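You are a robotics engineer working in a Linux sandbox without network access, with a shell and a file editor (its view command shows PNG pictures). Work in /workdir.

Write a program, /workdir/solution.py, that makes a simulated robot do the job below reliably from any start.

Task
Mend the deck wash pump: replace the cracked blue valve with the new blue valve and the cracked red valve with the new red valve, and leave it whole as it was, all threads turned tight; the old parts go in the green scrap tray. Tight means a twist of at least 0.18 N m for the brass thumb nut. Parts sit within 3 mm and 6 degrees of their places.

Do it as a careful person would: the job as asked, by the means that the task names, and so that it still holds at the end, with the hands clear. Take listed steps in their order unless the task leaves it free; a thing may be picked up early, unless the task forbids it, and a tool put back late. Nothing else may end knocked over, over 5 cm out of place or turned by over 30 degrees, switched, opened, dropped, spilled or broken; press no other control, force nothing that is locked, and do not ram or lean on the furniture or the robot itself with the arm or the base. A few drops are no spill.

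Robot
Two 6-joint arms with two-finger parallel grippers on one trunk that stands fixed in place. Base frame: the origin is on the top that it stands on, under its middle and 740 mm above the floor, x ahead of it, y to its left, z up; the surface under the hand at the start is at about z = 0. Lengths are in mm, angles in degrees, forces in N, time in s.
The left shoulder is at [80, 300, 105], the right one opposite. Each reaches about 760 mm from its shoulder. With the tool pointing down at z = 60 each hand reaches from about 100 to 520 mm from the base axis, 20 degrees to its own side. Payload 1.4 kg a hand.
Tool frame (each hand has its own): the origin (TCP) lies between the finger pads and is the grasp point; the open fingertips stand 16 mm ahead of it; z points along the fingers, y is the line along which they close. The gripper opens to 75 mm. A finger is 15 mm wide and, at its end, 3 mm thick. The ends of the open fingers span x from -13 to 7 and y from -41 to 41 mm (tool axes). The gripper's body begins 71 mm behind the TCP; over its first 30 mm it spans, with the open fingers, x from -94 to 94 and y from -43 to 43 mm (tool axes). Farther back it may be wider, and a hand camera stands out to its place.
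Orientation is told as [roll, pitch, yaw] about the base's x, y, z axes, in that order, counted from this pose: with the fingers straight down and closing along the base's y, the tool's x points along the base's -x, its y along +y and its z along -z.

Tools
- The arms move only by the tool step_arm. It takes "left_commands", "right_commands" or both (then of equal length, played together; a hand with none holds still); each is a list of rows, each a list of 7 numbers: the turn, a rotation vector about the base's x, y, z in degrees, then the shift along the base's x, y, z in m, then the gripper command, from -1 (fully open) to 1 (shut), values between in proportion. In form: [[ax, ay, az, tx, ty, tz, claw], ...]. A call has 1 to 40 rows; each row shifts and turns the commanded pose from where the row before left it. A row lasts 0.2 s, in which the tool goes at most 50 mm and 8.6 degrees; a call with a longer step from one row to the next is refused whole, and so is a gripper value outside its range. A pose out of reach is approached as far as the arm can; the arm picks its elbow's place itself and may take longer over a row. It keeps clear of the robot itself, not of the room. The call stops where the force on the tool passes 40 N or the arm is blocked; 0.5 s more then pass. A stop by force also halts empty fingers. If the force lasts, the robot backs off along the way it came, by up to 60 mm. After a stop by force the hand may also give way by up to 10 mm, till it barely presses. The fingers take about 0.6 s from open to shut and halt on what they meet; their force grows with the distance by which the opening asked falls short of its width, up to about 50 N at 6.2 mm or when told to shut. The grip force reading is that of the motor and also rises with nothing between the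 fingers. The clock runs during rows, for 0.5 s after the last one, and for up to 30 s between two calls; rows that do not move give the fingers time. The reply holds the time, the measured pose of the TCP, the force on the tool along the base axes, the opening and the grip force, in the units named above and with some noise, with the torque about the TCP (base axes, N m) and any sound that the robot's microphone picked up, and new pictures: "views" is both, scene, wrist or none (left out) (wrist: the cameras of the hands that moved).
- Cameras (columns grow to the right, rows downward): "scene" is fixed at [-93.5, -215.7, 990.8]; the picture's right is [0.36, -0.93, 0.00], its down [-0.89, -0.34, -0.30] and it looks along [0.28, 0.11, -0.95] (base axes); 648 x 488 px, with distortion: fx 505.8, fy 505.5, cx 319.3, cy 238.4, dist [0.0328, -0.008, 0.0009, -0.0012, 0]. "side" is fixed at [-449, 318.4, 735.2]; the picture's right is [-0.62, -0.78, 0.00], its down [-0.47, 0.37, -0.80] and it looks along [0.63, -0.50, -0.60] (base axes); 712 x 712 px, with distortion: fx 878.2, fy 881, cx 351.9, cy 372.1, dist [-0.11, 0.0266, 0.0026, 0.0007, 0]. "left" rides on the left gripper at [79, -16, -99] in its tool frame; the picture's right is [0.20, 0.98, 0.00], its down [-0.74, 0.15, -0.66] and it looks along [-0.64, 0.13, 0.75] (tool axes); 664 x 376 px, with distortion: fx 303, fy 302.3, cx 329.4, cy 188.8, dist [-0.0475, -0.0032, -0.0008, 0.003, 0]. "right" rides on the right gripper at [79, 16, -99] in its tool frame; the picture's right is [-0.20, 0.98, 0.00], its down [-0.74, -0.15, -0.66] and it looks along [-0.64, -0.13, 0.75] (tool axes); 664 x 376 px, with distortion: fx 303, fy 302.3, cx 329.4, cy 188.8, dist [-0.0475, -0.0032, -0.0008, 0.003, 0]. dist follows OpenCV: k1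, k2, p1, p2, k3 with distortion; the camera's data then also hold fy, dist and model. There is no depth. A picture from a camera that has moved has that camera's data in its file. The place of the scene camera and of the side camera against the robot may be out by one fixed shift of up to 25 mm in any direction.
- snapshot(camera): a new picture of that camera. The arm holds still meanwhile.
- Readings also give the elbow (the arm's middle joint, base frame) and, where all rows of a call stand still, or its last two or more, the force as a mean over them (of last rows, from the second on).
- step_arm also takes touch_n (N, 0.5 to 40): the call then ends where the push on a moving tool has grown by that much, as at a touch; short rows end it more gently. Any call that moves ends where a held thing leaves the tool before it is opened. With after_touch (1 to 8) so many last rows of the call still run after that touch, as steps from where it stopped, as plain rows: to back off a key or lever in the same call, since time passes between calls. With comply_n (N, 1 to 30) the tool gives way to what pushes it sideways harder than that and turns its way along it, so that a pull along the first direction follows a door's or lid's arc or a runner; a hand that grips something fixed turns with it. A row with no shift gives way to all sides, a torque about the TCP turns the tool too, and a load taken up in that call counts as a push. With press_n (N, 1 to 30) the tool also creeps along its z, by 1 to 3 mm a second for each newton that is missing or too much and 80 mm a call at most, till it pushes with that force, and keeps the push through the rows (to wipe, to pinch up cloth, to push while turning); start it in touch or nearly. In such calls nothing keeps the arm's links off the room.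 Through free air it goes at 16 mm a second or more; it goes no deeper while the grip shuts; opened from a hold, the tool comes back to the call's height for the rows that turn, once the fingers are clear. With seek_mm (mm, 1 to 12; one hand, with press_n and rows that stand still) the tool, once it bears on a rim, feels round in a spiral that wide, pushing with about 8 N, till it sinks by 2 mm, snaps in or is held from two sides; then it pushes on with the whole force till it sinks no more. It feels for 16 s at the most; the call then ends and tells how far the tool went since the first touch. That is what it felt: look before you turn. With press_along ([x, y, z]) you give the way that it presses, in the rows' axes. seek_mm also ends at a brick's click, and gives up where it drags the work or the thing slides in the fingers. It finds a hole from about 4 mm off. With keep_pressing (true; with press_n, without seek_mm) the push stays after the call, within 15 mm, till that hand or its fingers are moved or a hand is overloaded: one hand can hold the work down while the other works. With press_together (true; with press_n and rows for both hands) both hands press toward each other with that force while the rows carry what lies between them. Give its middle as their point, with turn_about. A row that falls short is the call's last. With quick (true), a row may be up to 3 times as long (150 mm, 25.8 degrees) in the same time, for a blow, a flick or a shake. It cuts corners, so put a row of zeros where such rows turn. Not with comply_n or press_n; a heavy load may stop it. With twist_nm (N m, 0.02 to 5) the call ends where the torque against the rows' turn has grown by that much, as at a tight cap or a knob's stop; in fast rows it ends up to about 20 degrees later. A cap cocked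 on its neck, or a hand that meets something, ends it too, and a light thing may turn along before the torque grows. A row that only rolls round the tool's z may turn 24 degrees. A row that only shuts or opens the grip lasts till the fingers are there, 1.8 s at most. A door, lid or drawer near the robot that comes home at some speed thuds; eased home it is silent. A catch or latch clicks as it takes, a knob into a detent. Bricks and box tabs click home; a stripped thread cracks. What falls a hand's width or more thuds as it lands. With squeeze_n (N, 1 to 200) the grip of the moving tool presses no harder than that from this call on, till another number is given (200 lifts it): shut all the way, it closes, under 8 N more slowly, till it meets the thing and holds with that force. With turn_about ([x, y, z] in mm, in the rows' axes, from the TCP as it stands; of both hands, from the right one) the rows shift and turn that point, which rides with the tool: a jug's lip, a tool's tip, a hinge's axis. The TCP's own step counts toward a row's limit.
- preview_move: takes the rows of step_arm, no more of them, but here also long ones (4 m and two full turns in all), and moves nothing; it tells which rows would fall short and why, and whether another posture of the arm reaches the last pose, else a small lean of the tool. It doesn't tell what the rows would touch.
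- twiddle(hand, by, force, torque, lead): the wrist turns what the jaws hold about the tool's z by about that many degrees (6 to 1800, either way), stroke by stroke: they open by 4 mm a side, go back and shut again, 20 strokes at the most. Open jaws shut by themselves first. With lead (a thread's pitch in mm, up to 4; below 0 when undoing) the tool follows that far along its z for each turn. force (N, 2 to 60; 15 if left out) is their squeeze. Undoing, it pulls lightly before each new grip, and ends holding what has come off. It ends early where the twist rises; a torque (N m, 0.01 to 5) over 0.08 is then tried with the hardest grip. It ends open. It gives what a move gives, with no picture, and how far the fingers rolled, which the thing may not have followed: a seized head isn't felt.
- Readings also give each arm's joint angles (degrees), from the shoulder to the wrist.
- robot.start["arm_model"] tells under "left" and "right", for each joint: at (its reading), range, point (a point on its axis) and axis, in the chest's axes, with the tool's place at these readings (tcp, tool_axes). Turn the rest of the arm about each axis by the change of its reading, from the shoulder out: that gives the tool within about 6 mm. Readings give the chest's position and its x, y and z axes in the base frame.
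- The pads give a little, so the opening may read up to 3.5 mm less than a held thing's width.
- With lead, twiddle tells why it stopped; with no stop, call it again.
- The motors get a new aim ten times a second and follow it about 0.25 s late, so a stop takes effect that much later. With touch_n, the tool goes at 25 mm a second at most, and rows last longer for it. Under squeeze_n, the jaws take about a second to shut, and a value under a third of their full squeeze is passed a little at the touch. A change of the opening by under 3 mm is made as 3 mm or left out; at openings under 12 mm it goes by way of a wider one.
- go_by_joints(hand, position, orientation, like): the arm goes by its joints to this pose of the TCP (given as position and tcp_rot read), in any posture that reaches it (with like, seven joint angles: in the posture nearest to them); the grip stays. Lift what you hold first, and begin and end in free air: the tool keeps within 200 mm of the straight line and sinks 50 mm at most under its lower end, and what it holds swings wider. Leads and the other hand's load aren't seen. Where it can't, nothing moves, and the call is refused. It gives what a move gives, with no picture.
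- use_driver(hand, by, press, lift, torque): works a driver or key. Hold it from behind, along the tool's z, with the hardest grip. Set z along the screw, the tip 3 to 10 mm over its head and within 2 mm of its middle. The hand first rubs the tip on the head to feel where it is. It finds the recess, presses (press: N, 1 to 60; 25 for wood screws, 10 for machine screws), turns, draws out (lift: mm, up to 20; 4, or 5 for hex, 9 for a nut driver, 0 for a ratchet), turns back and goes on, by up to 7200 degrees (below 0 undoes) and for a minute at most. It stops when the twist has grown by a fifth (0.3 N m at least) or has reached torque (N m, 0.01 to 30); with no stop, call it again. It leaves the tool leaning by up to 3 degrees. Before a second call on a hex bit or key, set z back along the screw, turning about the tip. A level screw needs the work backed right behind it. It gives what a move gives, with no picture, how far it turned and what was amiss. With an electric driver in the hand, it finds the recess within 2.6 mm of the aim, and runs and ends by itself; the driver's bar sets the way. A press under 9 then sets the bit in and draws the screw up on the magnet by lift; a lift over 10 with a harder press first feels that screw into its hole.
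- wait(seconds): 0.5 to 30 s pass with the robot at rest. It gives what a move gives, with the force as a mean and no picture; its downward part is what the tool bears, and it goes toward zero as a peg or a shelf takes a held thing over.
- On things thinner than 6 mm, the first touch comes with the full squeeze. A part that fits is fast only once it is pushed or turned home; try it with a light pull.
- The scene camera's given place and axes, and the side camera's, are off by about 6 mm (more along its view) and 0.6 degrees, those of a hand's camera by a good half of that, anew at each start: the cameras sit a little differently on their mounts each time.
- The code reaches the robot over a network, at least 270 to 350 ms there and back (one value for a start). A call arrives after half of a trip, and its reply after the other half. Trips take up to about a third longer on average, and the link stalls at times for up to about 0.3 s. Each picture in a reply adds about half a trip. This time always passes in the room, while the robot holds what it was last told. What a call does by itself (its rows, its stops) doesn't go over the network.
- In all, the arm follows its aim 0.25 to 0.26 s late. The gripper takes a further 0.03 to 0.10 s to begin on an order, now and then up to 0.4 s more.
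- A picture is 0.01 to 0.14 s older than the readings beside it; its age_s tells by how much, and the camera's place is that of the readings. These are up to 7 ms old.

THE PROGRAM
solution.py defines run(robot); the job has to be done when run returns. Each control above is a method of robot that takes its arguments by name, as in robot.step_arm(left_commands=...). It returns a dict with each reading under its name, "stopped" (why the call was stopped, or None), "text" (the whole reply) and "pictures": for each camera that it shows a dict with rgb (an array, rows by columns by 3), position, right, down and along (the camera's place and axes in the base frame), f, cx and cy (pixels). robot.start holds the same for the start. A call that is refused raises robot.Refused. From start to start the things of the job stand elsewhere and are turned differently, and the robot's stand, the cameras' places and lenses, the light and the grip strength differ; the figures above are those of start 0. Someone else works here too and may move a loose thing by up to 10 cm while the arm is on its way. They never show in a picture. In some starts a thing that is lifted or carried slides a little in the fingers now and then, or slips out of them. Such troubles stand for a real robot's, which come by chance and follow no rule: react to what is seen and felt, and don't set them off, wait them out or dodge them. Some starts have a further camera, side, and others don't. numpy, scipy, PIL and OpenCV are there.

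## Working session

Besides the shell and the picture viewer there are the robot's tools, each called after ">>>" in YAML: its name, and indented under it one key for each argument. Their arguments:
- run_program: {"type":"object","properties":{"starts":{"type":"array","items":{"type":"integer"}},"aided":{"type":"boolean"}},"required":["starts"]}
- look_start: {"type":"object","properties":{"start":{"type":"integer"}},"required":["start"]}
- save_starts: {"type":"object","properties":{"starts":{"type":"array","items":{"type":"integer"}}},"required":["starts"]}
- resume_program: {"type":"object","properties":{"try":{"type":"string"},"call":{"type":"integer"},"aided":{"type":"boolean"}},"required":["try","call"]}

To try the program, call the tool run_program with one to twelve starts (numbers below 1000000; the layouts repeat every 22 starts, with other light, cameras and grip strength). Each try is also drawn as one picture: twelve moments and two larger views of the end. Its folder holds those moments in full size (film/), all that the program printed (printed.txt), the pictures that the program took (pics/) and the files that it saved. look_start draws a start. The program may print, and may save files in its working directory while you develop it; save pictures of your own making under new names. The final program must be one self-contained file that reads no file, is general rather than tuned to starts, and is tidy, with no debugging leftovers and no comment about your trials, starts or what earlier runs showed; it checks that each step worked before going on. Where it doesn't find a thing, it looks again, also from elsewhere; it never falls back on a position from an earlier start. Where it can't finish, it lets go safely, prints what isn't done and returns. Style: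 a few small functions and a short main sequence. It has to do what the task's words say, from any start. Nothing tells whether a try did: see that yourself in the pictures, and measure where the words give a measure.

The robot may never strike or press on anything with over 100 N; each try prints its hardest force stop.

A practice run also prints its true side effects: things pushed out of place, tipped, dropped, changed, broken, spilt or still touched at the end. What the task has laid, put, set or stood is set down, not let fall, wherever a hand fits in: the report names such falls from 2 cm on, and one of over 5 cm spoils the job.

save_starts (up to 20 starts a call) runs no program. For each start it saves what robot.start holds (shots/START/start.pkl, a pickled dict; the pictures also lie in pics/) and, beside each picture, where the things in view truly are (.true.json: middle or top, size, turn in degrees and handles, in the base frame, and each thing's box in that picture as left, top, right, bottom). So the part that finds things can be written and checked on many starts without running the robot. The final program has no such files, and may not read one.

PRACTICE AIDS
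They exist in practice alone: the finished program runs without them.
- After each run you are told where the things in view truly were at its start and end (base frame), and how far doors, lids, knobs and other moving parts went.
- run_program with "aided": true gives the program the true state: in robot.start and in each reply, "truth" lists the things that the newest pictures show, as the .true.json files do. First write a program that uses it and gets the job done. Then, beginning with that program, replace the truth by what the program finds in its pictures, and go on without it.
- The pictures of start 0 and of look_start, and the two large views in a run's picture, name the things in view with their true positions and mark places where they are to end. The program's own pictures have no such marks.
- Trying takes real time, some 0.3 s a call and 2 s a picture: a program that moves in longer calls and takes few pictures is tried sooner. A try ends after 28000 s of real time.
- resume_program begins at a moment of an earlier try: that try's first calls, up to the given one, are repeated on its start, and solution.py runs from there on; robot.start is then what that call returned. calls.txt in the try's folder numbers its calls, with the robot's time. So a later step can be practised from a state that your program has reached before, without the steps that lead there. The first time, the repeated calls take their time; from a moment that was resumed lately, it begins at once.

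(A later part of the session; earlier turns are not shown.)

```bash
cd /workdir && cat dev/h_job.py
```

```text
# ---------------------------------------------------------------- picking up and putting down

YAWS, LEANS, SIDE_LEANS = np.arange(0, 360, 15), (0, 12, 24, 35, 45, -12, -24, -34), (0, -8, 8)
FLEX = 1.5  # mm by which the readings go on past a touch


def ground_of(thing):
    return apply(thing.pose, thing.shape.skin)[:, 2].min() if thing.toppled else thing.pose[2, 3]


def tip_height(thing):
    """How high over the ground the fingertips are to stand when they shut on the thing."""
    return max(thing.grip.tips, apply(thing.pose, thing.grip.middle * UP)[2] - 10.5 - ground_of(thing))


def grasps(thing):
    """Tool poses round the resting thing, and how unwelcome each is."""
    pose, grip = thing.pose, thing.grip
    place, lying = apply(pose, grip.middle * UP), 25 < tilt(pose) < 155
    tips, poses, costs = ground_of(thing) + tip_height(thing), [], []
    for lean, side in itertools.product(LEANS, (0,) if thing.shape is HEAD else SIDE_LEANS):
        hand = TOOL_DOWN @ turn(y=-lean) @ turn(x=side) @ shift(1.7 * (thing.shape is not NUT) + lean / 20, 0, 8 - FINGER_END)
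        lowest = apply(hand, [(x, 0, FINGER_END) for x in FINGER[0][1:3]])[:, 2].min() - abs(side) * grip.opening / 145
        hand[2, 3] += tips - lowest
        for yaw in (0, 180, -10, 10, 170, 190) if lying else YAWS:
            poses.append(shift(*place[:2]) @ turn(z=yaw_of(pose) + yaw) @ hand)
            if thing.toppled:
                cost = 20 + 20 * pose[:3, 2] @ poses[-1][:3, 2] + abs(lean) / 20 + (abs(wrap(yaw, 180)) / 3 if lying else -abs(lean) / 6)
            else:
                cost = (lean / 13) ** 2 + {VALVE: abs(wrap(yaw, 60)) / 10, NUT: 12 * bool(lean or side), HEAD: 0}[thing.shape]
            costs.append(cost + (side / 5) ** 2)
    return np.array(poses), np.array(costs)


def headroom(thing, pose):
    """How high the thing has to be lifted from this pose to be clear of what stands round it."""
    return 30 if pose[2, 3] < 50 else {NUT: 15, VALVE: 30, HEAD: 45}[thing.shape]


def yaws_in_place(thing):
    return YAWS if thing.shape is VALVE else np.array([0])


def awkwardness(arm, thing, holds, target):
    """How awkward each hold (a tool pose in the thing's frame, at all yaws in turn) is at the target."""
    costs = arm.rate(target @ holds, headroom(thing, target), thing.grip.opening, thing)[0]
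    return costs if thing.shape is HEAD else costs.reshape(-1, len(YAWS)).min(1).repeat(len(YAWS))


def pick(arm, thing, target=None):
    """Take the thing up, with a grasp that also serves at the target; a small thing's level is felt first."""
    def goal(height):
        return shift(*thing.middle - middle + height * UP) @ goals[index]

    thing.grip, planned, middle = thing.grips[int(thing.toppled)], thing.pose, thing.middle
    goals, costs = grasps(thing)
    costs += sum(3 * likeness(tried, goals) for tried in thing.tried)
    if target is not None and not thing.toppled:
        costs += np.minimum(awkwardness(arm, thing, inv(planned) @ goals, target), 30 if thing.shape is HEAD else 12)
    feel = 0 if thing.shape is HEAD or thing.carrier is arm.bench.pump else tip_height(thing) - thing.grip.ledge
    arm.opening = thing.grip.opening
    index, lift = arm.approach(shift(z=-feel) @ goals, costs, headroom(thing, planned), thing.grip.opening, thing)
    thing.tried.append(goals[index])
    for height in (min(lift - feel, 75 + 60 * goals[index][2, 0]), 20):
        arm.settle(goal(height), 1.2)
        look_at(arm, thing, snapshot(arm))
        if norm(thing.middle - middle) > 20 or norm((thing.pose - planned)[:3, 2]) > 0.5:
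            raise Trouble(f"the {thing.name} is not where it was")
    if not arm.previewed(arm.solve([goal(10), goal(-feel)])):
        raise Trouble(f"the {thing.name} is too near the robot for this grasp")
    arm.settle(goal(18), 0.8)
    touched = arm.lower(goal(-feel - 7 if feel else 0))
    level = (arm.pose - goal(-feel))[2, 3] + FLEX
    log("level", touched, level, to_twist(inv(goal(0)) @ arm.pose))
    if touched and level > 9 or feel and not touched:
        raise Trouble(f"the fingers do not feel the {thing.lose()} where it seems to be")
    if feel:
        thing.put(shift(z=level) @ thing.pose, thing.carrier)
        arm.move(goal(1), step=5)
    see_closely(arm, thing)
    arm.rebase()
    arm.move(goal(0), step=2, touch_n=8)
    log("grasp miss", to_twist(inv(goal(0)) @ arm.pose), "lean", np.degrees(np.arcsin(-goal(0)[2, :2])).round(), "lift", lift)
    close_on(arm, thing)
    arm.rise(lift - feel)


def see_closely(arm, thing):
    view = snapshot(arm)
    if thing.carrier is arm.bench.pump:
        see_pump(arm, view)
    if not sight(arm, view, thing):
        raise Trouble(f"the {thing.name} is not between the fingers")


def close_on(arm, thing):
    """Shut the fingers on the thing, which comes to lie square and midway between them."""
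    if abs(arm.grip(0, squeeze_n=thing.grip.squeeze) - thing.grip.width) > 3:
        arm.grip(thing.grip.opening)
        raise Trouble(f"the fingers missed the {thing.lose()}")
    thing.put(thing.pose, arm)
    thing.tried.clear()
    middle = apply(thing.local, thing.grip.middle * UP)
    if thing.shape is not HEAD:
        thing.local = shift(*middle) @ turn(y=heading(thing.local[[2, 0], 2])) @ shift(z=-thing.grip.middle)
    thing.taken = thing.local = shift(y=-middle[1]) @ thing.local


def bring(arm, targets, costs):
    """Carry the load to above the best of these poses; that pose and the height above it."""
    thing = arm.load
    sight_load(arm, snapshot(arm))
    index, lift = arm.approach(np.array(targets) @ inv(thing.local), costs, headroom(thing, targets[0]), thing.grip.opening, thing)
    return targets[index], lift


def let_go(arm, rest, carrier, lift):
    """Open the fingers on a load that rests about at this pose, and see that it stays there."""
    thing = arm.load
    thing.put(rest, carrier)
    arm.grip(thing.grip.opening)
    arm.rise(min(lift, 24))
    try:
        look_at(arm, thing, snapshot(arm))
    finally:
        arm.rise(lift - 24)


def set_down(arm, places, carrier=None, tilts=None):
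    """Put the load down at the best of these places, at the least of these tilts that the hand can manage."""
    thing = arm.load
    tilts = tilts or [min((0, *thing.tilts), key=lambda angle: abs(angle - tilt(thing.pose)))]
    rests = [laid for laid in map(thing.laid, {sign * angle for angle in tilts for sign in (-1, 1)}) if tilt(laid @ inv(thing.local)) > 130]
    target, lift = bring(arm, [shift(*place) @ turn(z=yaw) @ laid for laid in rests for place in places for yaw in YAWS],
                         [tilt(laid) / 3 + rank / 4 for laid in rests for rank in range(len(places)) for _ in YAWS])
    arm.settle(shift(z=30) @ target @ inv(thing.local), 2)
    view = snapshot(arm)
    sight_load(arm, view)
    if carrier:
        before = carrier.middle
        look_at(arm, carrier, view)
        if norm(carrier.middle - before) > 12:
            raise Trouble(f"the {carrier.name} is not where it was")
        target = shift(*carrier.middle - before) @ target
    arm.lower(shift(z=-8) @ target @ inv(thing.local))
    log("set down", thing.name, (thing.pose - target)[:3, 3], "tilt", tilt(target))
    if thing.pose[2, 3] > target[2, 3] + 9:
        arm.rise(lift)
        arm.bench.bare[norm(TABLE - target[:3, 3], axis=1) < 30] = False
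        raise Trouble(f"the {thing.name} met something on its way down")
    let_go(arm, shift(*(thing.pose - target)[:2, 3]) @ target, carrier, lift)


def fetch(arm, thing, target=None):
    """Get the thing into the hand with a hold that serves at the target; to that end it may be stood elsewhere first."""
    def serves():
        if thing.shape is NUT:
            return tilt(thing.local) > 174
        return awkwardness(arm, thing, np.array([turn(z=yaw) for yaw in yaws_in_place(thing)]) @ inv(thing.local), target).min() < np.inf

    for _ in range(6):
        locate(arm, thing)
        if arm.load is thing and not thing.toppled and serves():
            return
        if arm.load is thing:
            set_down(arm, free_spots(arm, thing), tilts=range(0, 181, 10))
        else:
            pick(arm, thing, target)
    raise Trouble(f"the {thing.name} will not stand up")


def line_up(arm, local, height):
    """Hold the load at this height over a pose on the pump, as seen in one picture of both; the tool's pose down there."""
    thing = arm.load
    for attempt in range(4):
        view = snapshot(arm)
        seen = see_pump(arm, view)
        sight_load(arm, view)
        miss = to_twist(inv(seen @ local @ shift(z=height)) @ thing.pose)
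        log("line up", thing.name, miss)
        if attempt == 3 or norm(miss[3:5]) + abs(miss[2]) * (thing.shape is HEAD) < 0.8 and abs(miss[5]) < 2.5:
            return seen @ local @ inv(thing.local)
        arm.settle(arm.eased(seen @ local @ shift(z=height) @ inv(thing.local)), 0.6)


def fit_in(arm):
    """Put the load into its place on the pump."""
    thing, pump = arm.load, arm.bench.pump
    yaws = yaws_in_place(thing)
    target, lift = bring(arm, [pump.pose @ thing.home @ turn(z=yaw) for yaw in yaws], 3.0 * (yaws % 60 > 0))
    local = inv(pump.pose) @ target
    arm.settle(target @ shift(z=thing.entry + 12) @ inv(thing.local), 2)
    for attempt in range(3):
        level = line_up(arm, local, thing.entry + 4)[2, 3]
        arm.lower(shift(z=level - arm.pose[2, 3] - 4) @ arm.pose)
        log("fit in", thing.name, to_twist(inv(pump.pose @ local) @ thing.pose))
        if arm.pose[2, 3] > level + 4:
            arm.send(arm.still(3), press_n=8, seek_mm=4, press_along=[0, 0, -1])
            arm.goal = arm.told
            log("sought", thing.name, to_twist(inv(pump.pose @ local) @ thing.pose))
        if arm.pose[2, 3] < level + 4:
            let_go(arm, pump.pose @ local, pump, lift)
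            log("fitted", thing.name, to_twist(inv(thing.home) @ thing.local))
            if thing.at_home:
                return
            break
        arm.rise(level + thing.entry + 4 - arm.pose[2, 3])
    raise Trouble(f"the {thing.name} does not go into its place")


# ---------------------------------------------------------------- the nuts

SWEEP, PITCH, NUT_GRIP = 120, 1.0, NUT_KIND.grips[0]
LEAD = PITCH * 2 * SWEEP / 360


def over_stud(arm, nut, height, roll):
    """The tool round the nut's stud, set for a nut that stands so high over its home."""
    place = apply(arm.bench.pump.pose @ nut.home, (NUT_GRIP.tips + FINGER_END + height) * UP)
    return arm.eased(pointing_down(place, arm.bearing(place) + roll))


def stroke(arm, nut, heights, rolls, step=22):
    """Rows that roll the tool round the stud."""
    shares = np.linspace(0, 1, int(abs(rolls[1] - rolls[0]) / step) + 2)[1:]
    poses = [over_stud(arm, nut, np.interp(t, (0, 1), heights), np.interp(t, (0, 1), rolls)) for t in shares]
    return arm.rows(arm.solve(poses), turning=24)


def wind_back(arm, nut, height, roll):
    """Open the fingers and roll back for the next stroke."""
    rows = arm.rows(arm.solve([over_stud(arm, nut, height, -roll)])) + arm.still()
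    arm.opening = 36
    arm.send(rows + arm.still() + stroke(arm, nut, (height, height), (-roll, roll)) + arm.still())
    arm.goal[2, 3] = arm.told[2, 3]
    arm.rebase(0.3)
    arm.opening = 0


def comes_off(arm, nut, height, roll):
    """Whether the gripped nut follows a light pull."""
    for pull, limit in ((3.5, -3.5), (6.5, -5)):
        arm.move(over_stud(arm, nut, height + pull, roll), step=1.8)
        if arm.reading("ft_force")[2] < limit:
            return False
    return True


def reach_stud(arm, nut, height, roll):
    """Bring the open fingers down round a nut that is on its stud."""
    arm.opening, nut.grip = NUT_GRIP.opening, NUT_GRIP
    if not arm.travel(arm.solve([over_stud(arm, nut, height + 24, roll)])[0]):
        raise Trouble(f"the {arm.side} hand finds no way to the nut")
    for above in (24, 14):
        arm.settle(over_stud(arm, nut, height + above, roll), 1.5)
        see_pump(arm, snapshot(arm))
    arm.settle(over_stud(arm, nut, height, roll))


def unscrew(arm, nut):
    """Turn the nut off its stud and hold it above."""
    height = (nut.local - nut.home)[2, 3]
    reach_stud(arm, nut, height + 0.5, -SWEEP)
    arm.bench.pump.doubt(2)
    arm.opening = 0
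    for _ in range(16):
        arm.send(arm.still() + stroke(arm, nut, (height + 0.5, height + 0.5 + LEAD), (-SWEEP, SWEEP)) + arm.still(), squeeze_n=NUT_GRIP.squeeze)
        if abs(arm.reading("grip_width") - NUT_GRIP.width) > 4:
            raise Trouble(f"the fingers missed the {nut.lose()}")
        height = min(height + LEAD, 7)
        nut.local = nut.home @ shift(z=height)
        if height > 5 and comes_off(arm, nut, height + 0.5, SWEEP):
            nut.put(nut.pose @ shift(z=6), arm)
            nut.taken = nut.local
            arm.rise(16)
            return
        wind_back(arm, nut, height + 0.5, -SWEEP)
    raise Trouble("the nut does not come off")


def start_thread(arm, nut):
    """Set the held nut on its stud and turn it until a light pull no longer lifts it."""
    pump = arm.bench.pump
    if not arm.travel(arm.solve([over_stud(arm, nut, nut.entry + 18, SWEEP)])[0]):
        raise Trouble(f"the {arm.side} hand finds no way to the stud")
    arm.settle(over_stud(arm, nut, nut.entry + 10, SWEEP), 2)
    local = nut.home @ turn(z=yaw_of(inv(pump.pose) @ nut.pose))
    level = line_up(arm, local, nut.entry + 3)[2, 3]
    arm.lower(shift(z=level - arm.pose[2, 3] + nut.entry - 6) @ arm.pose, 4)
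    height = (arm.pose - over_stud(arm, nut, 0, SWEEP))[2, 3]
    log("on stud", to_twist(inv(pump.pose @ local) @ nut.pose), height)
    for count in range(3):
        arm.send(stroke(arm, nut, (height - 0.5, height - 0.5 - LEAD), (SWEEP, -SWEEP)) + arm.still())
        log("first stroke", (arm.pose - over_stud(arm, nut, height, -SWEEP))[2, 3])
        if not comes_off(arm, nut, height - LEAD, -SWEEP):
            nut.put(pump.pose @ nut.home @ shift(z=5), pump)
            return height - LEAD
        arm.send(stroke(arm, nut, (height + 5, height + 5), (-SWEEP, SWEEP)) + arm.still())
        arm.move(over_stud(arm, nut, height - 1, SWEEP), step=1.5)
    raise Trouble("the nut does not take the thread")


def run_down(arm, nut, height):
    """Turn the nut down its stud until it bears on the head."""
    for count in range(14):
        wind_back(arm, nut, height, SWEEP)
        low = max(height - LEAD, 0)
        if arm.send(arm.still() + stroke(arm, nut, (height, low), (SWEEP, -SWEEP)) + arm.still(), squeeze_n=NUT_GRIP.squeeze, twist_nm=0.12):
            nut.local = nut.home
            return
        height = low
    raise Trouble("the nut does not draw tight")


def tighten(arm, nut):
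    """Turn the nut on in small steps until the wrist bears a good deal more than the twist that is asked for."""
    for attempt in range(4):
        arm.grip(36)
        arm.rebase()
        roll = wrap(heading(-arm.pose[:, 0]) - arm.bearing(nut.pose[:, 3]))
        arm.send(stroke(arm, nut, (0.5, 0.5), (roll, 30)) + arm.still())
        arm.settle(over_stud(arm, nut, 0.5, 30))
        arm.grip(0, squeeze_n=45)
        arm.send(arm.still(3))
        for roll in range(24, -40, -6):
            arm.move(over_stud(arm, nut, 0.5, roll))
            if arm.reading("wrist_torque")[2] > 0.33:
                arm.grip(NUT_GRIP.opening)
                arm.rise(26)
                return
    raise Trouble("the nut does not draw tight")


# ---------------------------------------------------------------- the job

def park(arm, thing):
    """Take a nut or the head off the pump and stand it on a free place."""
    locate(arm, thing)
    spots = free_spots(arm, thing)
    if thing.shape is NUT and thing.carrier is arm.bench.pump:
        unscrew(arm, thing)
    if arm.load is not thing:
        pick(arm, thing)
    set_down(arm, spots)


def scrap(arm, valve):
    tray = arm.bench.tray
    locate(arm, tray)
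    locate(arm, valve)
    places = apply(tray.pose, [(x, 0, TRAY_FLOOR) for x in (-23, 23)])
    if valve.carrier not in (tray, arm):
        pick(arm, valve)
    if valve.carrier is arm:
        set_down(arm, places, tray)
    if valve.carrier is not tray:
        raise Trouble(f"the {valve.name} is not in the tray")


def check_scrap(arm, *valves):
    """Look afresh where the tray and the valves are, and put back any that is not in it."""
    for thing in (*valves, arm.bench.tray):
        if thing.pose is not None and thing is not arm.load:
            thing.lose()
    for valve in valves:
        scrap(arm, valve)


def mount(arm, thing):
    locate(arm, thing)
    if not thing.at_home:
        fetch(arm, thing, arm.bench.pump.pose @ thing.home)
        fit_in(arm)


def fasten(arm, nut):
    locate(arm, nut)
    if nut.carrier is arm.bench.pump:
        height = (nut.local - nut.home)[2, 3]
        reach_stud(arm, nut, height, -SWEEP)
    else:
        fetch(arm, nut)
        height = start_thread(arm, nut)
    arm.bench.pump.doubt(2)
    run_down(arm, nut, height)
    tighten(arm, nut)
    look_at(arm, nut, snapshot(arm))
    log("nut", to_twist(inv(nut.home) @ nut.local))
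    if not nut.at_home:
        raise Trouble("the nut is not down on the head")


def persist(step, arm, *things):
    """Do a step; if it goes wrong, take it up again from where things then stand."""
    outward = 0
    for attempts_left in range(9, -1, -1):
        try:
            arm.other.tuck(outward)
            return step(arm, *things)
        except Trouble as trouble:
            log("TROUBLE", trouble)
            if not attempts_left:
                raise
            arm.back_off()
            if isinstance(trouble, OutOfReach):
                withdraw(arm)
                arm, outward = arm.other, 75


def withdraw(arm):
    """Stand any load down, on a free place or else right where it is, and draw the hand back."""
    with contextlib.suppress(Trouble):
        if arm.load:
            set_down(arm, free_spots(arm, arm.load))
    with contextlib.suppress(Trouble):
        if arm.load:
            arm.lower(shift(z=-arm.load.pose[2, 3] - 8) @ arm.pose)
            arm.load.lose()
            arm.back_off()
        arm.tuck()


def plan(bench):
    """The steps of the job, each with the arm that is to try it first and the things that it concerns."""
    left, right, (left_nut, right_nut) = bench.left, bench.right, bench.nuts
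    return [(get_bearings, right), (locate, right, bench.tray, *bench.new),
            (park, right, right_nut), (park, left, left_nut), (park, left, bench.head),
            (scrap, right, bench.old[0]), (mount, right, bench.new[0]),
            (scrap, right, bench.old[1]), (mount, right, bench.new[1]),
            (mount, left, bench.head), (fasten, left, left_nut), (fasten, right, right_nut),
            (check_scrap, right, *bench.old)]


def run(robot):
    bench = Bench(robot)
    steps = plan(bench)
    try:
        while steps:
            persist(*steps[0])
            steps.pop(0)
        print("The pump is mended and the cracked valves are in the scrap tray.")
    except Trouble as trouble:
        print(f"Stopped, because {trouble}. Not done:")
        for step, _, *things in steps:
            print("-", step.__name__.replace("_", " "), ", ".join(thing.name for thing in things))
    for arm in bench.arms:
        withdraw(arm)
```

```bash
cd /workdir && cat dev/a_geo.py dev/b_model.py dev/e_cal.py
```

```text
import contextlib
import functools
import itertools
from collections import Counter, namedtuple

import cv2
import numpy as np
from scipy.optimize import least_squares
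from scipy.spatial import ConvexHull
from scipy.spatial.transform import Rotation

# ---------------------------------------------------------------- poses

inv, norm = np.linalg.inv, np.linalg.norm
UP = np.array([0.0, 0.0, 1.0])
TOOL_DOWN = np.diag([-1.0, 1.0, -1.0, 1.0])


def pose_of(position=(0, 0, 0), rotation=np.eye(3)):
    pose = np.eye(4)
    pose[:3, :3], pose[:3, 3] = rotation, position
    return pose


def shift(x=0, y=0, z=0):
    return pose_of((x, y, z))


def turn(x=0, y=0, z=0):
    return pose_of(rotation=Rotation.from_rotvec((x, y, z), degrees=True).as_matrix())


def from_twist(twist):
    """The pose for a rotation vector (degrees) followed by a shift (mm)."""
    return shift(*twist[3:]) @ turn(*twist[:3])


def to_twist(pose):
    turns = Rotation.from_matrix(pose[..., :3, :3].reshape(-1, 3, 3)).as_rotvec(degrees=True)
    return np.concatenate([turns.reshape(pose[..., :3, 3].shape), pose[..., :3, 3]], -1)


def apply(pose, points):
    return np.asarray(points, float) @ pose[:3, :3].T + pose[:3, 3]


def heading(vector):
    return np.degrees(np.arctan2(vector[1], vector[0]))


def wrap(angle, period=360):
    return (angle + period / 2) % period - period / 2


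def yaw_of(pose):
    return heading(pose[:, 1]) - 90


def tilt(pose):
    return np.degrees(np.arccos(np.clip(pose[2, 2], -1, 1)))


def spread(*sigmas):
    return np.diag(np.square(np.array(sigmas, float)))


# ---------------------------------------------------------------- shapes

def prism(half_x, half_y, radius, z0, z1, bevel=0.0):
    """The corners of an upright box with rounded vertical edges and a bevelled top."""
    steps = 8 if radius > 4 else 5
    angles = np.radians((np.arange(4 * steps) + 0.5) * 90 / steps)
    ring = np.c_[np.cos(angles), np.sin(angles)]
    core = np.sign(ring) * (half_x - radius, half_y - radius)
    levels = [(radius, z0)] + [(radius - bevel * (1 - np.cos(a)), z1 - bevel * (1 - np.sin(a)))
                               for a in np.radians([0, 30, 60, 90] if bevel else [0])]
    return np.vstack([np.c_[core + ring * r, np.full(len(ring), z)] for r, z in levels])


def cylinder(radius, z0, z1, bevel=0.0):
    return prism(radius, radius, radius, z0, z1, bevel)


def hexagon(radius, z0, z1):
    angles = np.radians(np.arange(6) * 60)
    return np.array([(radius * np.cos(a), radius * np.sin(a), z) for a in angles for z in (z0, z1)])


def box(xs, ys, zs):
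    return np.array([(x, y, z) for x in xs for y in ys for z in zs], float)


def segment_distance(points, start, end):
    way = end - start
    along = np.clip(((points - start) * way).sum(-1) / (way * way).sum(-1), 0, 1)
    return norm(points - start - along[..., None] * way, axis=-1)


class Shape:
    """Convex solids, with points along their edges and along rings drawn on their level faces."""

    def __init__(self, solids, rings=(), plain=(), seamless=False):
        self.corners = [np.array(s, float) for s in [*solids, *plain]]
        hulls = [ConvexHull(c) for c in self.corners]
        self.planes = [np.unique(h.equations.round(4), axis=0) for h in hulls]
        edges = [(*h.points[np.delete(h.simplices[i], k)], h.equations[i, :3], h.equations[j, :3], False)
                 for h in hulls[:len(solids)] for i, near in enumerate(h.neighbors) for k, j in enumerate(near)
                 if j > i and h.equations[i, :3] @ h.equations[j, :3] < 0.99999]
        seams = Counter(corner for c in self.corners for corner in set(map(tuple, c)))
        edges = [e for e in edges
                 if not (seamless and e[0][2] == e[1][2] and seams[tuple(e[0])] > 1 and seams[tuple(e[1])] > 1)]
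        for x, y, z, radius in rings:
            ring = cylinder(radius, z, z) + (x, y, 0)
            facing = UP if z > 0 else -UP
            edges += [(a, b, facing, facing, True) for a, b in zip(ring[:len(ring) // 2], np.roll(ring[:len(ring) // 2], 1, 0))]
        rows = []
        for a, b, first, second, marked in edges:
            count = int(np.ceil(norm(b - a) / 2))
            sharp = marked or (first @ second < 0.6 and not seamless)
            rows += [np.r_[a + (b - a) * (i + 0.5) / count, (b - a) / count, first, second, sharp] for i in range(count)]
        self.rows = np.array(rows).reshape(-1, 13)

    def outline(self, eye):
        """The edge points, and their steps along the edge, that face an eye at this place."""
        sight = eye - self.rows[:, :3]
        first, second = ((sight * self.rows[:, k:k + 3]).sum(1) > 0 for k in (6, 9))
        rows = self.rows[(first != second) | (first & (self.rows[:, 12] > 0))]
        return rows[:, :3], rows[:, 3:6]

    def hides(self, points, eye, margin):
        """Which points the solids, grown by the margin, hide from the eye."""
        hidden = np.zeros(len(points), bool)
        for planes in self.planes:
            start = points @ planes[:, :3].T + planes[:, 3] - margin
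            rate = (eye - points) @ planes[:, :3].T + 1e-9
            crossing = -start / rate
            enter = np.where(rate < 0, crossing, 0).max(1, initial=0)
            hidden |= enter < np.where(rate > 0, crossing, 1).min(1, initial=1)
        return hidden

    def gaps(self, points, radius=0):
        """For each row of points, or of balls with this radius, about how near it comes to each solid."""
        gaps = []
        for corners, planes in zip(self.corners, self.planes):
            gap = np.maximum(corners.min(0) - points, points - corners.max(0)).max(-1)
            near = gap < radius + 25
            gap[near] = np.maximum(gap[near], (points[near] @ planes[:, :3].T + planes[:, 3]).max(-1))
            gaps.append(gap.min(-1) - radius)
        return gaps

    def skin(self):
        """Points spread over the solids' surfaces, the closer the nearer they are to the origin."""
        points = []
        for hull in map(ConvexHull, self.corners):
            for a, b, c in hull.points[hull.simplices]:
                count = int(max(norm(b - a), norm(c - a), norm(c - b)) / 5) + 1
                points += [a + ((b - a) * i + (c - a) * j) / count for i in range(count + 1) for j in range(count + 1 - i)]
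        points = np.vstack([*self.corners, points])
        cells = np.select([norm(points, axis=1) < 32, norm(points, axis=1) < 75], [5, 10], 20)[:, None]
        return points[np.unique(np.c_[points // cells, cells], axis=0, return_index=True)[1]]


# ---------------------------------------------------------------- the things, each in its own frame (mm)

STUD_X, STUD_TOP, SEAT_X, SEAT_FLOOR, BODY_TOP, HEAD_TOP = 58.0, 129.0, 23.0, 90.0, 100.0, 122.0
PORT_X, PORT_Y, PORT_Z, NUT_HEIGHT, TRAY_FLOOR = 23.0, -46.0, 88.6, 15.3, 4.0
ENDS = (-STUD_X, STUD_X)
BODY_SOLIDS = [prism(73.9, 34.05, 6.2, 77, BODY_TOP), prism(69.5, 52.1, 0.3, 8.4, 8.6), cylinder(34.2, 8.6, 77),
               *[apply(shift(x, 0, PORT_Z) @ turn(x=90), cylinder(7.6, 34, 56.8)) for x in (-PORT_X, PORT_X)]]
HEAD_SOLIDS = [prism(73.85, 27.85, 6, 0, 22), cylinder(16.7, 22, 40, bevel=1.5)]
CLOSED_SOLIDS = BODY_SOLIDS + [solid + (0, 0, BODY_TOP) for solid in HEAD_SOLIDS]

NUT = Shape([cylinder(13.55, 6, NUT_HEIGHT), cylinder(7.5, 0, 6)], rings=[(0, 0, NUT_HEIGHT, 3.46), (0, 0, 0, 3.46)])
VALVE = Shape([cylinder(11.8, 1.8, 11.5, bevel=1), hexagon(7.2, 11.5, 24.2)], rings=[(0, 0, 11.5, 10.9)])
HEAD = Shape(HEAD_SOLIDS, rings=[(x, 0, 22, 3.46) for x in ENDS])
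TRAY = Shape([prism(55, 44.7, 5.5, 0, 25)])
TRAY_WALLS = Shape([], plain=[box(xs, ys, (0, 25)) for s in (-1, 1)
                              for xs, ys in (((-55, 55), (40 * s, 45 * s)), ((50 * s, 55 * s), (-45, 45)))])
LEAFLET = Shape([[(x, y, z) for x, z in ((0, 0), (149, 262), (193, 0)) for y in (-210, 210)]])
OPEN_PUMP = Shape(BODY_SOLIDS + [cylinder(2.8, BODY_TOP, STUD_TOP) + (x, 0, 0) for x in ENDS],
                  rings=[(x, 0, BODY_TOP, 13.26) for x in (-SEAT_X, SEAT_X)])
CLOSED_PUMP = Shape(CLOSED_SOLIDS)
WHOLE_PUMP = Shape(CLOSED_SOLIDS + [NUT.corners[0] + (x, 0, HEAD_TOP) for x in ENDS],
                   rings=[(x, 0, HEAD_TOP + NUT_HEIGHT, 3.46) for x in ENDS])

# ---------------------------------------------------------------- the robot's own shape

OPEN, FINGER_END = 75.0, 16.0
# A finger's cross sections in the tool frame: z, near x, far x, inner y, outer y.
FINGER = [(14.4, 6.2, -4.7, 0, 2.7), (0, 6.3, -17.7, 0, 5.3), (-12.5, 6.5, -29, 0.8, 7.4), (-48, 6.5, -61, 3, 22)]
WRIST = Shape([], plain=[cylinder(31, -250, -75) + (-44, 0, 0), box((74, 98), (-28, 28), (-118, -94))])
POLE_AXIS = np.array([(0.0, 0, 105), (-190, 0, 700)])
POLE = Shape([], plain=[cylinder(48, 0, 42), cylinder(30, 42, 105), np.vstack([cylinder(18, 0, 0) + end for end in POLE_AXIS])])
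STAND = Shape([], plain=POLE.corners + [box((24, 96), (y - 100, y + 100), (0, 66)) for y in (-300, 300)])
WALL_Y = 440
TABLE = np.array([(x, y, 0.0) for x in range(-150, 400, 10) for y in range(-520, WALL_Y, 10)])


@functools.lru_cache(None)
def fingers(opening):
    """The gripper at this opening, in the tool frame."""
    solids, plain = [], [box((-94, 10), (-52, 52), (-80, -63))]
    for side in (-1, 1):
        cuts = [[(x, side * (y + opening / 2), z) for x, y in ((near, inner), (near, outer), (far, inner), (far, inner + 1))]
                for z, near, far, inner, outer in FINGER]
        solids += [a + b for a, b in zip(cuts, cuts[1:])]
        plain.append(box((7, -90), side * (np.array([3, 24]) + opening / 2), (-48, -70)))
    return Shape(solids, plain=plain, seamless=True)


# ---------------------------------------------------------------- where the hands truly are

class Joints:
    """An arm's kinematics in the base frame."""

    def __init__(self, model, chest):
        self.used = [i for i, axis in enumerate(model["axis"]) if any(axis)]
        self.at, self.range, axes, points = (np.array(model[key], float)[self.used] for key in ("at", "range", "axis", "point"))
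        axes, self.points = axes / norm(axes, axis=1, keepdims=True), points + chest
        self.foot, self.sense = self.points[0] * (1, 1, 0), axes[0, 2]
        self.tool = pose_of(model["tcp"] + chest, Rotation.from_matrix(np.transpose(model["tool_axes"])).as_matrix())
        self.screws = np.zeros((6, 4, 4))
        self.screws[:, :3, :3], self.screws[:, :3, 3] = np.cross(np.eye(3), axes[:, None]), np.cross(self.points, axes)

    def links(self, angles):
        """How each link has moved from where the model tells it."""
        turns = np.radians(angles - self.at)[..., None, None]
        moves = np.eye(4) + np.sin(turns) * self.screws + (1 - np.cos(turns)) * (self.screws @ self.screws)
        return list(itertools.accumulate(np.moveaxis(moves, -3, 0), np.matmul))

    def forward(self, angles):
        return self.links(angles)[-1] @ self.tool

    def bent(self, angles, errors):
        """The tool's true pose at these readings, given six joint offsets, three joints' sag and the miss in the first posture."""
        reach = (norm(self.forward(angles)[..., :2, 3] - self.foot[:2], axis=-1) - 280) / 100
        lean = (180 - angles[..., 1:4].sum(-1)) / 20
        true = angles + errors[:6]
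        true[..., 1:4] += np.stack([reach, reach, lean], -1) * errors[6:9]
        return shift(*errors[9:12] + (self.tool - self.forward(self.at + errors[:6]))[:3, 3]) @ self.forward(true)

    def correction(self, angles, errors):
        return self.bent(angles, errors) @ inv(self.forward(angles))

    def solve(self, poses, errors):
        """The readings at which the tool truly has these poses, elbow up; far out of range where there are none."""
        poses = np.asarray(poses)
        bearing = heading((poses @ (-44, 0, -166, 1))[:, :3].T - self.foot[:, None])
        angles = np.tile([0.0, 0, 115, 65, 90, 0], (len(poses), 1))
        angles[:, 0], angles[:, 5] = self.sense * bearing, self.sense * wrap(bearing - heading(-poses[:, :, 0].T))
        nudges, back = np.vstack([np.zeros(6), np.eye(6) * 0.01]), inv(poses)[:, None]
        busy = np.arange(len(poses))
        for _ in range(14):
            misses = to_twist(back[busy] @ self.bent(angles[busy, None] + nudges, errors))
            slope = (misses[:, 1:] - misses[:, :1]) / 0.01
            step = np.linalg.solve(slope @ slope.transpose(0, 2, 1) + 1e-6 * np.eye(6), slope @ misses[:, 0, :, None])[..., 0]
            angles[busy] -= step * 30 / np.maximum(np.abs(step).max(1, keepdims=True), 30)
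            busy = busy[norm(misses[:, 0], axis=1) > 0.3]
            if not len(busy):
                break
        angles[busy] = 180
        return angles

    def slack(self, angles):
        """By how many degrees the joints stay inside their ranges."""
        return np.minimum(angles - self.range[:, 0], self.range[:, 1] - angles).min(-1)


class Calibration:
    """A Kalman filter for both arms' joint errors and camera mounts and for the pump's place."""

    MEAN = np.array([0.4, 0.2, 0.1, 0, 0, 0, 0.12, 0.08, 0, 0, 0, -3.5] + [0] * 6)
    SIGMA = np.array([0.7, 0.5, 0.5, 2.5, 2, 3, 0.1, 0.1, 0.1, 2.5, 2.5, 1.5, 0.25, 0.25, 0.25, 3, 3, 3])
    DRIFT = spread(*([0.03] * 6 + [0] * 12) * 2, 0.05, 0.1, 0.1)
    PLAY = spread(0.1, 0.1, 0.12, 0.35, 0.35, 0.3)

    def __init__(self, joints):
        self.joints = joints
        self.values = np.r_[self.MEAN, self.MEAN, 0, 0, 0]
        self.covariance = spread(*self.SIGMA, *self.SIGMA, 0, 0, 0)

    def move_pump(self, pose, doubt):
        """Let the pump stand about here, give or take so many millimetres more."""
        self.values[-3:] = heading(pose[:, 0]), *pose[:2, 3]
        self.covariance[-3:, -3:] += spread(doubt / 3, doubt, doubt)

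    def errors(self, side, values=None):
        return (self.values if values is None else values)[18 * (side == "left"):][:18]

    def pump(self, values=None):
        yaw, x, y = (self.values if values is None else values)[-3:]
        return shift(x, y) @ turn(z=yaw)

    def camera(self, side, angles, told, values=None):
        errors = self.errors(side, values)
        return self.joints[side].correction(angles, errors) @ told @ from_twist(errors[12:])

    def slopes(self, function):
        """A function of the values and its derivatives by them."""
        here = function(self.values)
        return here, np.array([function(self.values + d) - here for d in np.eye(len(self.values)) * 1e-3]).T / 1e-3

    def expect(self, predict, tool):
        """The covariance of the pump's predicted pose in a camera, and the part of it that is the joints' play."""
        back = inv(predict(self.values))
        _, slope = self.slopes(lambda values: to_twist(back @ predict(values)))
        offset = inv(tool) @ self.pump()
        lever = np.array([to_twist(inv(offset) @ from_twist(d) @ offset) for d in np.eye(6) * 1e-3]).T / 1e-3
        play = lever @ self.PLAY @ lever.T
        return slope @ self.covariance @ slope.T + play, play

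    def add(self, predict, seen, noise):
        """Take in a pose seen in a camera, given how the values predict it."""
        before, prior = self.values, self.covariance + self.DRIFT
        for _ in range(3):
            miss, slope = self.slopes(lambda values: to_twist(inv(seen) @ predict(values)))
            miss = miss + slope @ (before - self.values)
            total = slope @ prior @ slope.T + noise
            gain = prior @ slope.T @ inv(total + noise * max(miss @ inv(total) @ miss / 15 - 1, 0))
            self.values = before - gain @ miss
        self.covariance = prior - gain @ slope @ prior
        self.covariance = (self.covariance + self.covariance.T) / 2
```

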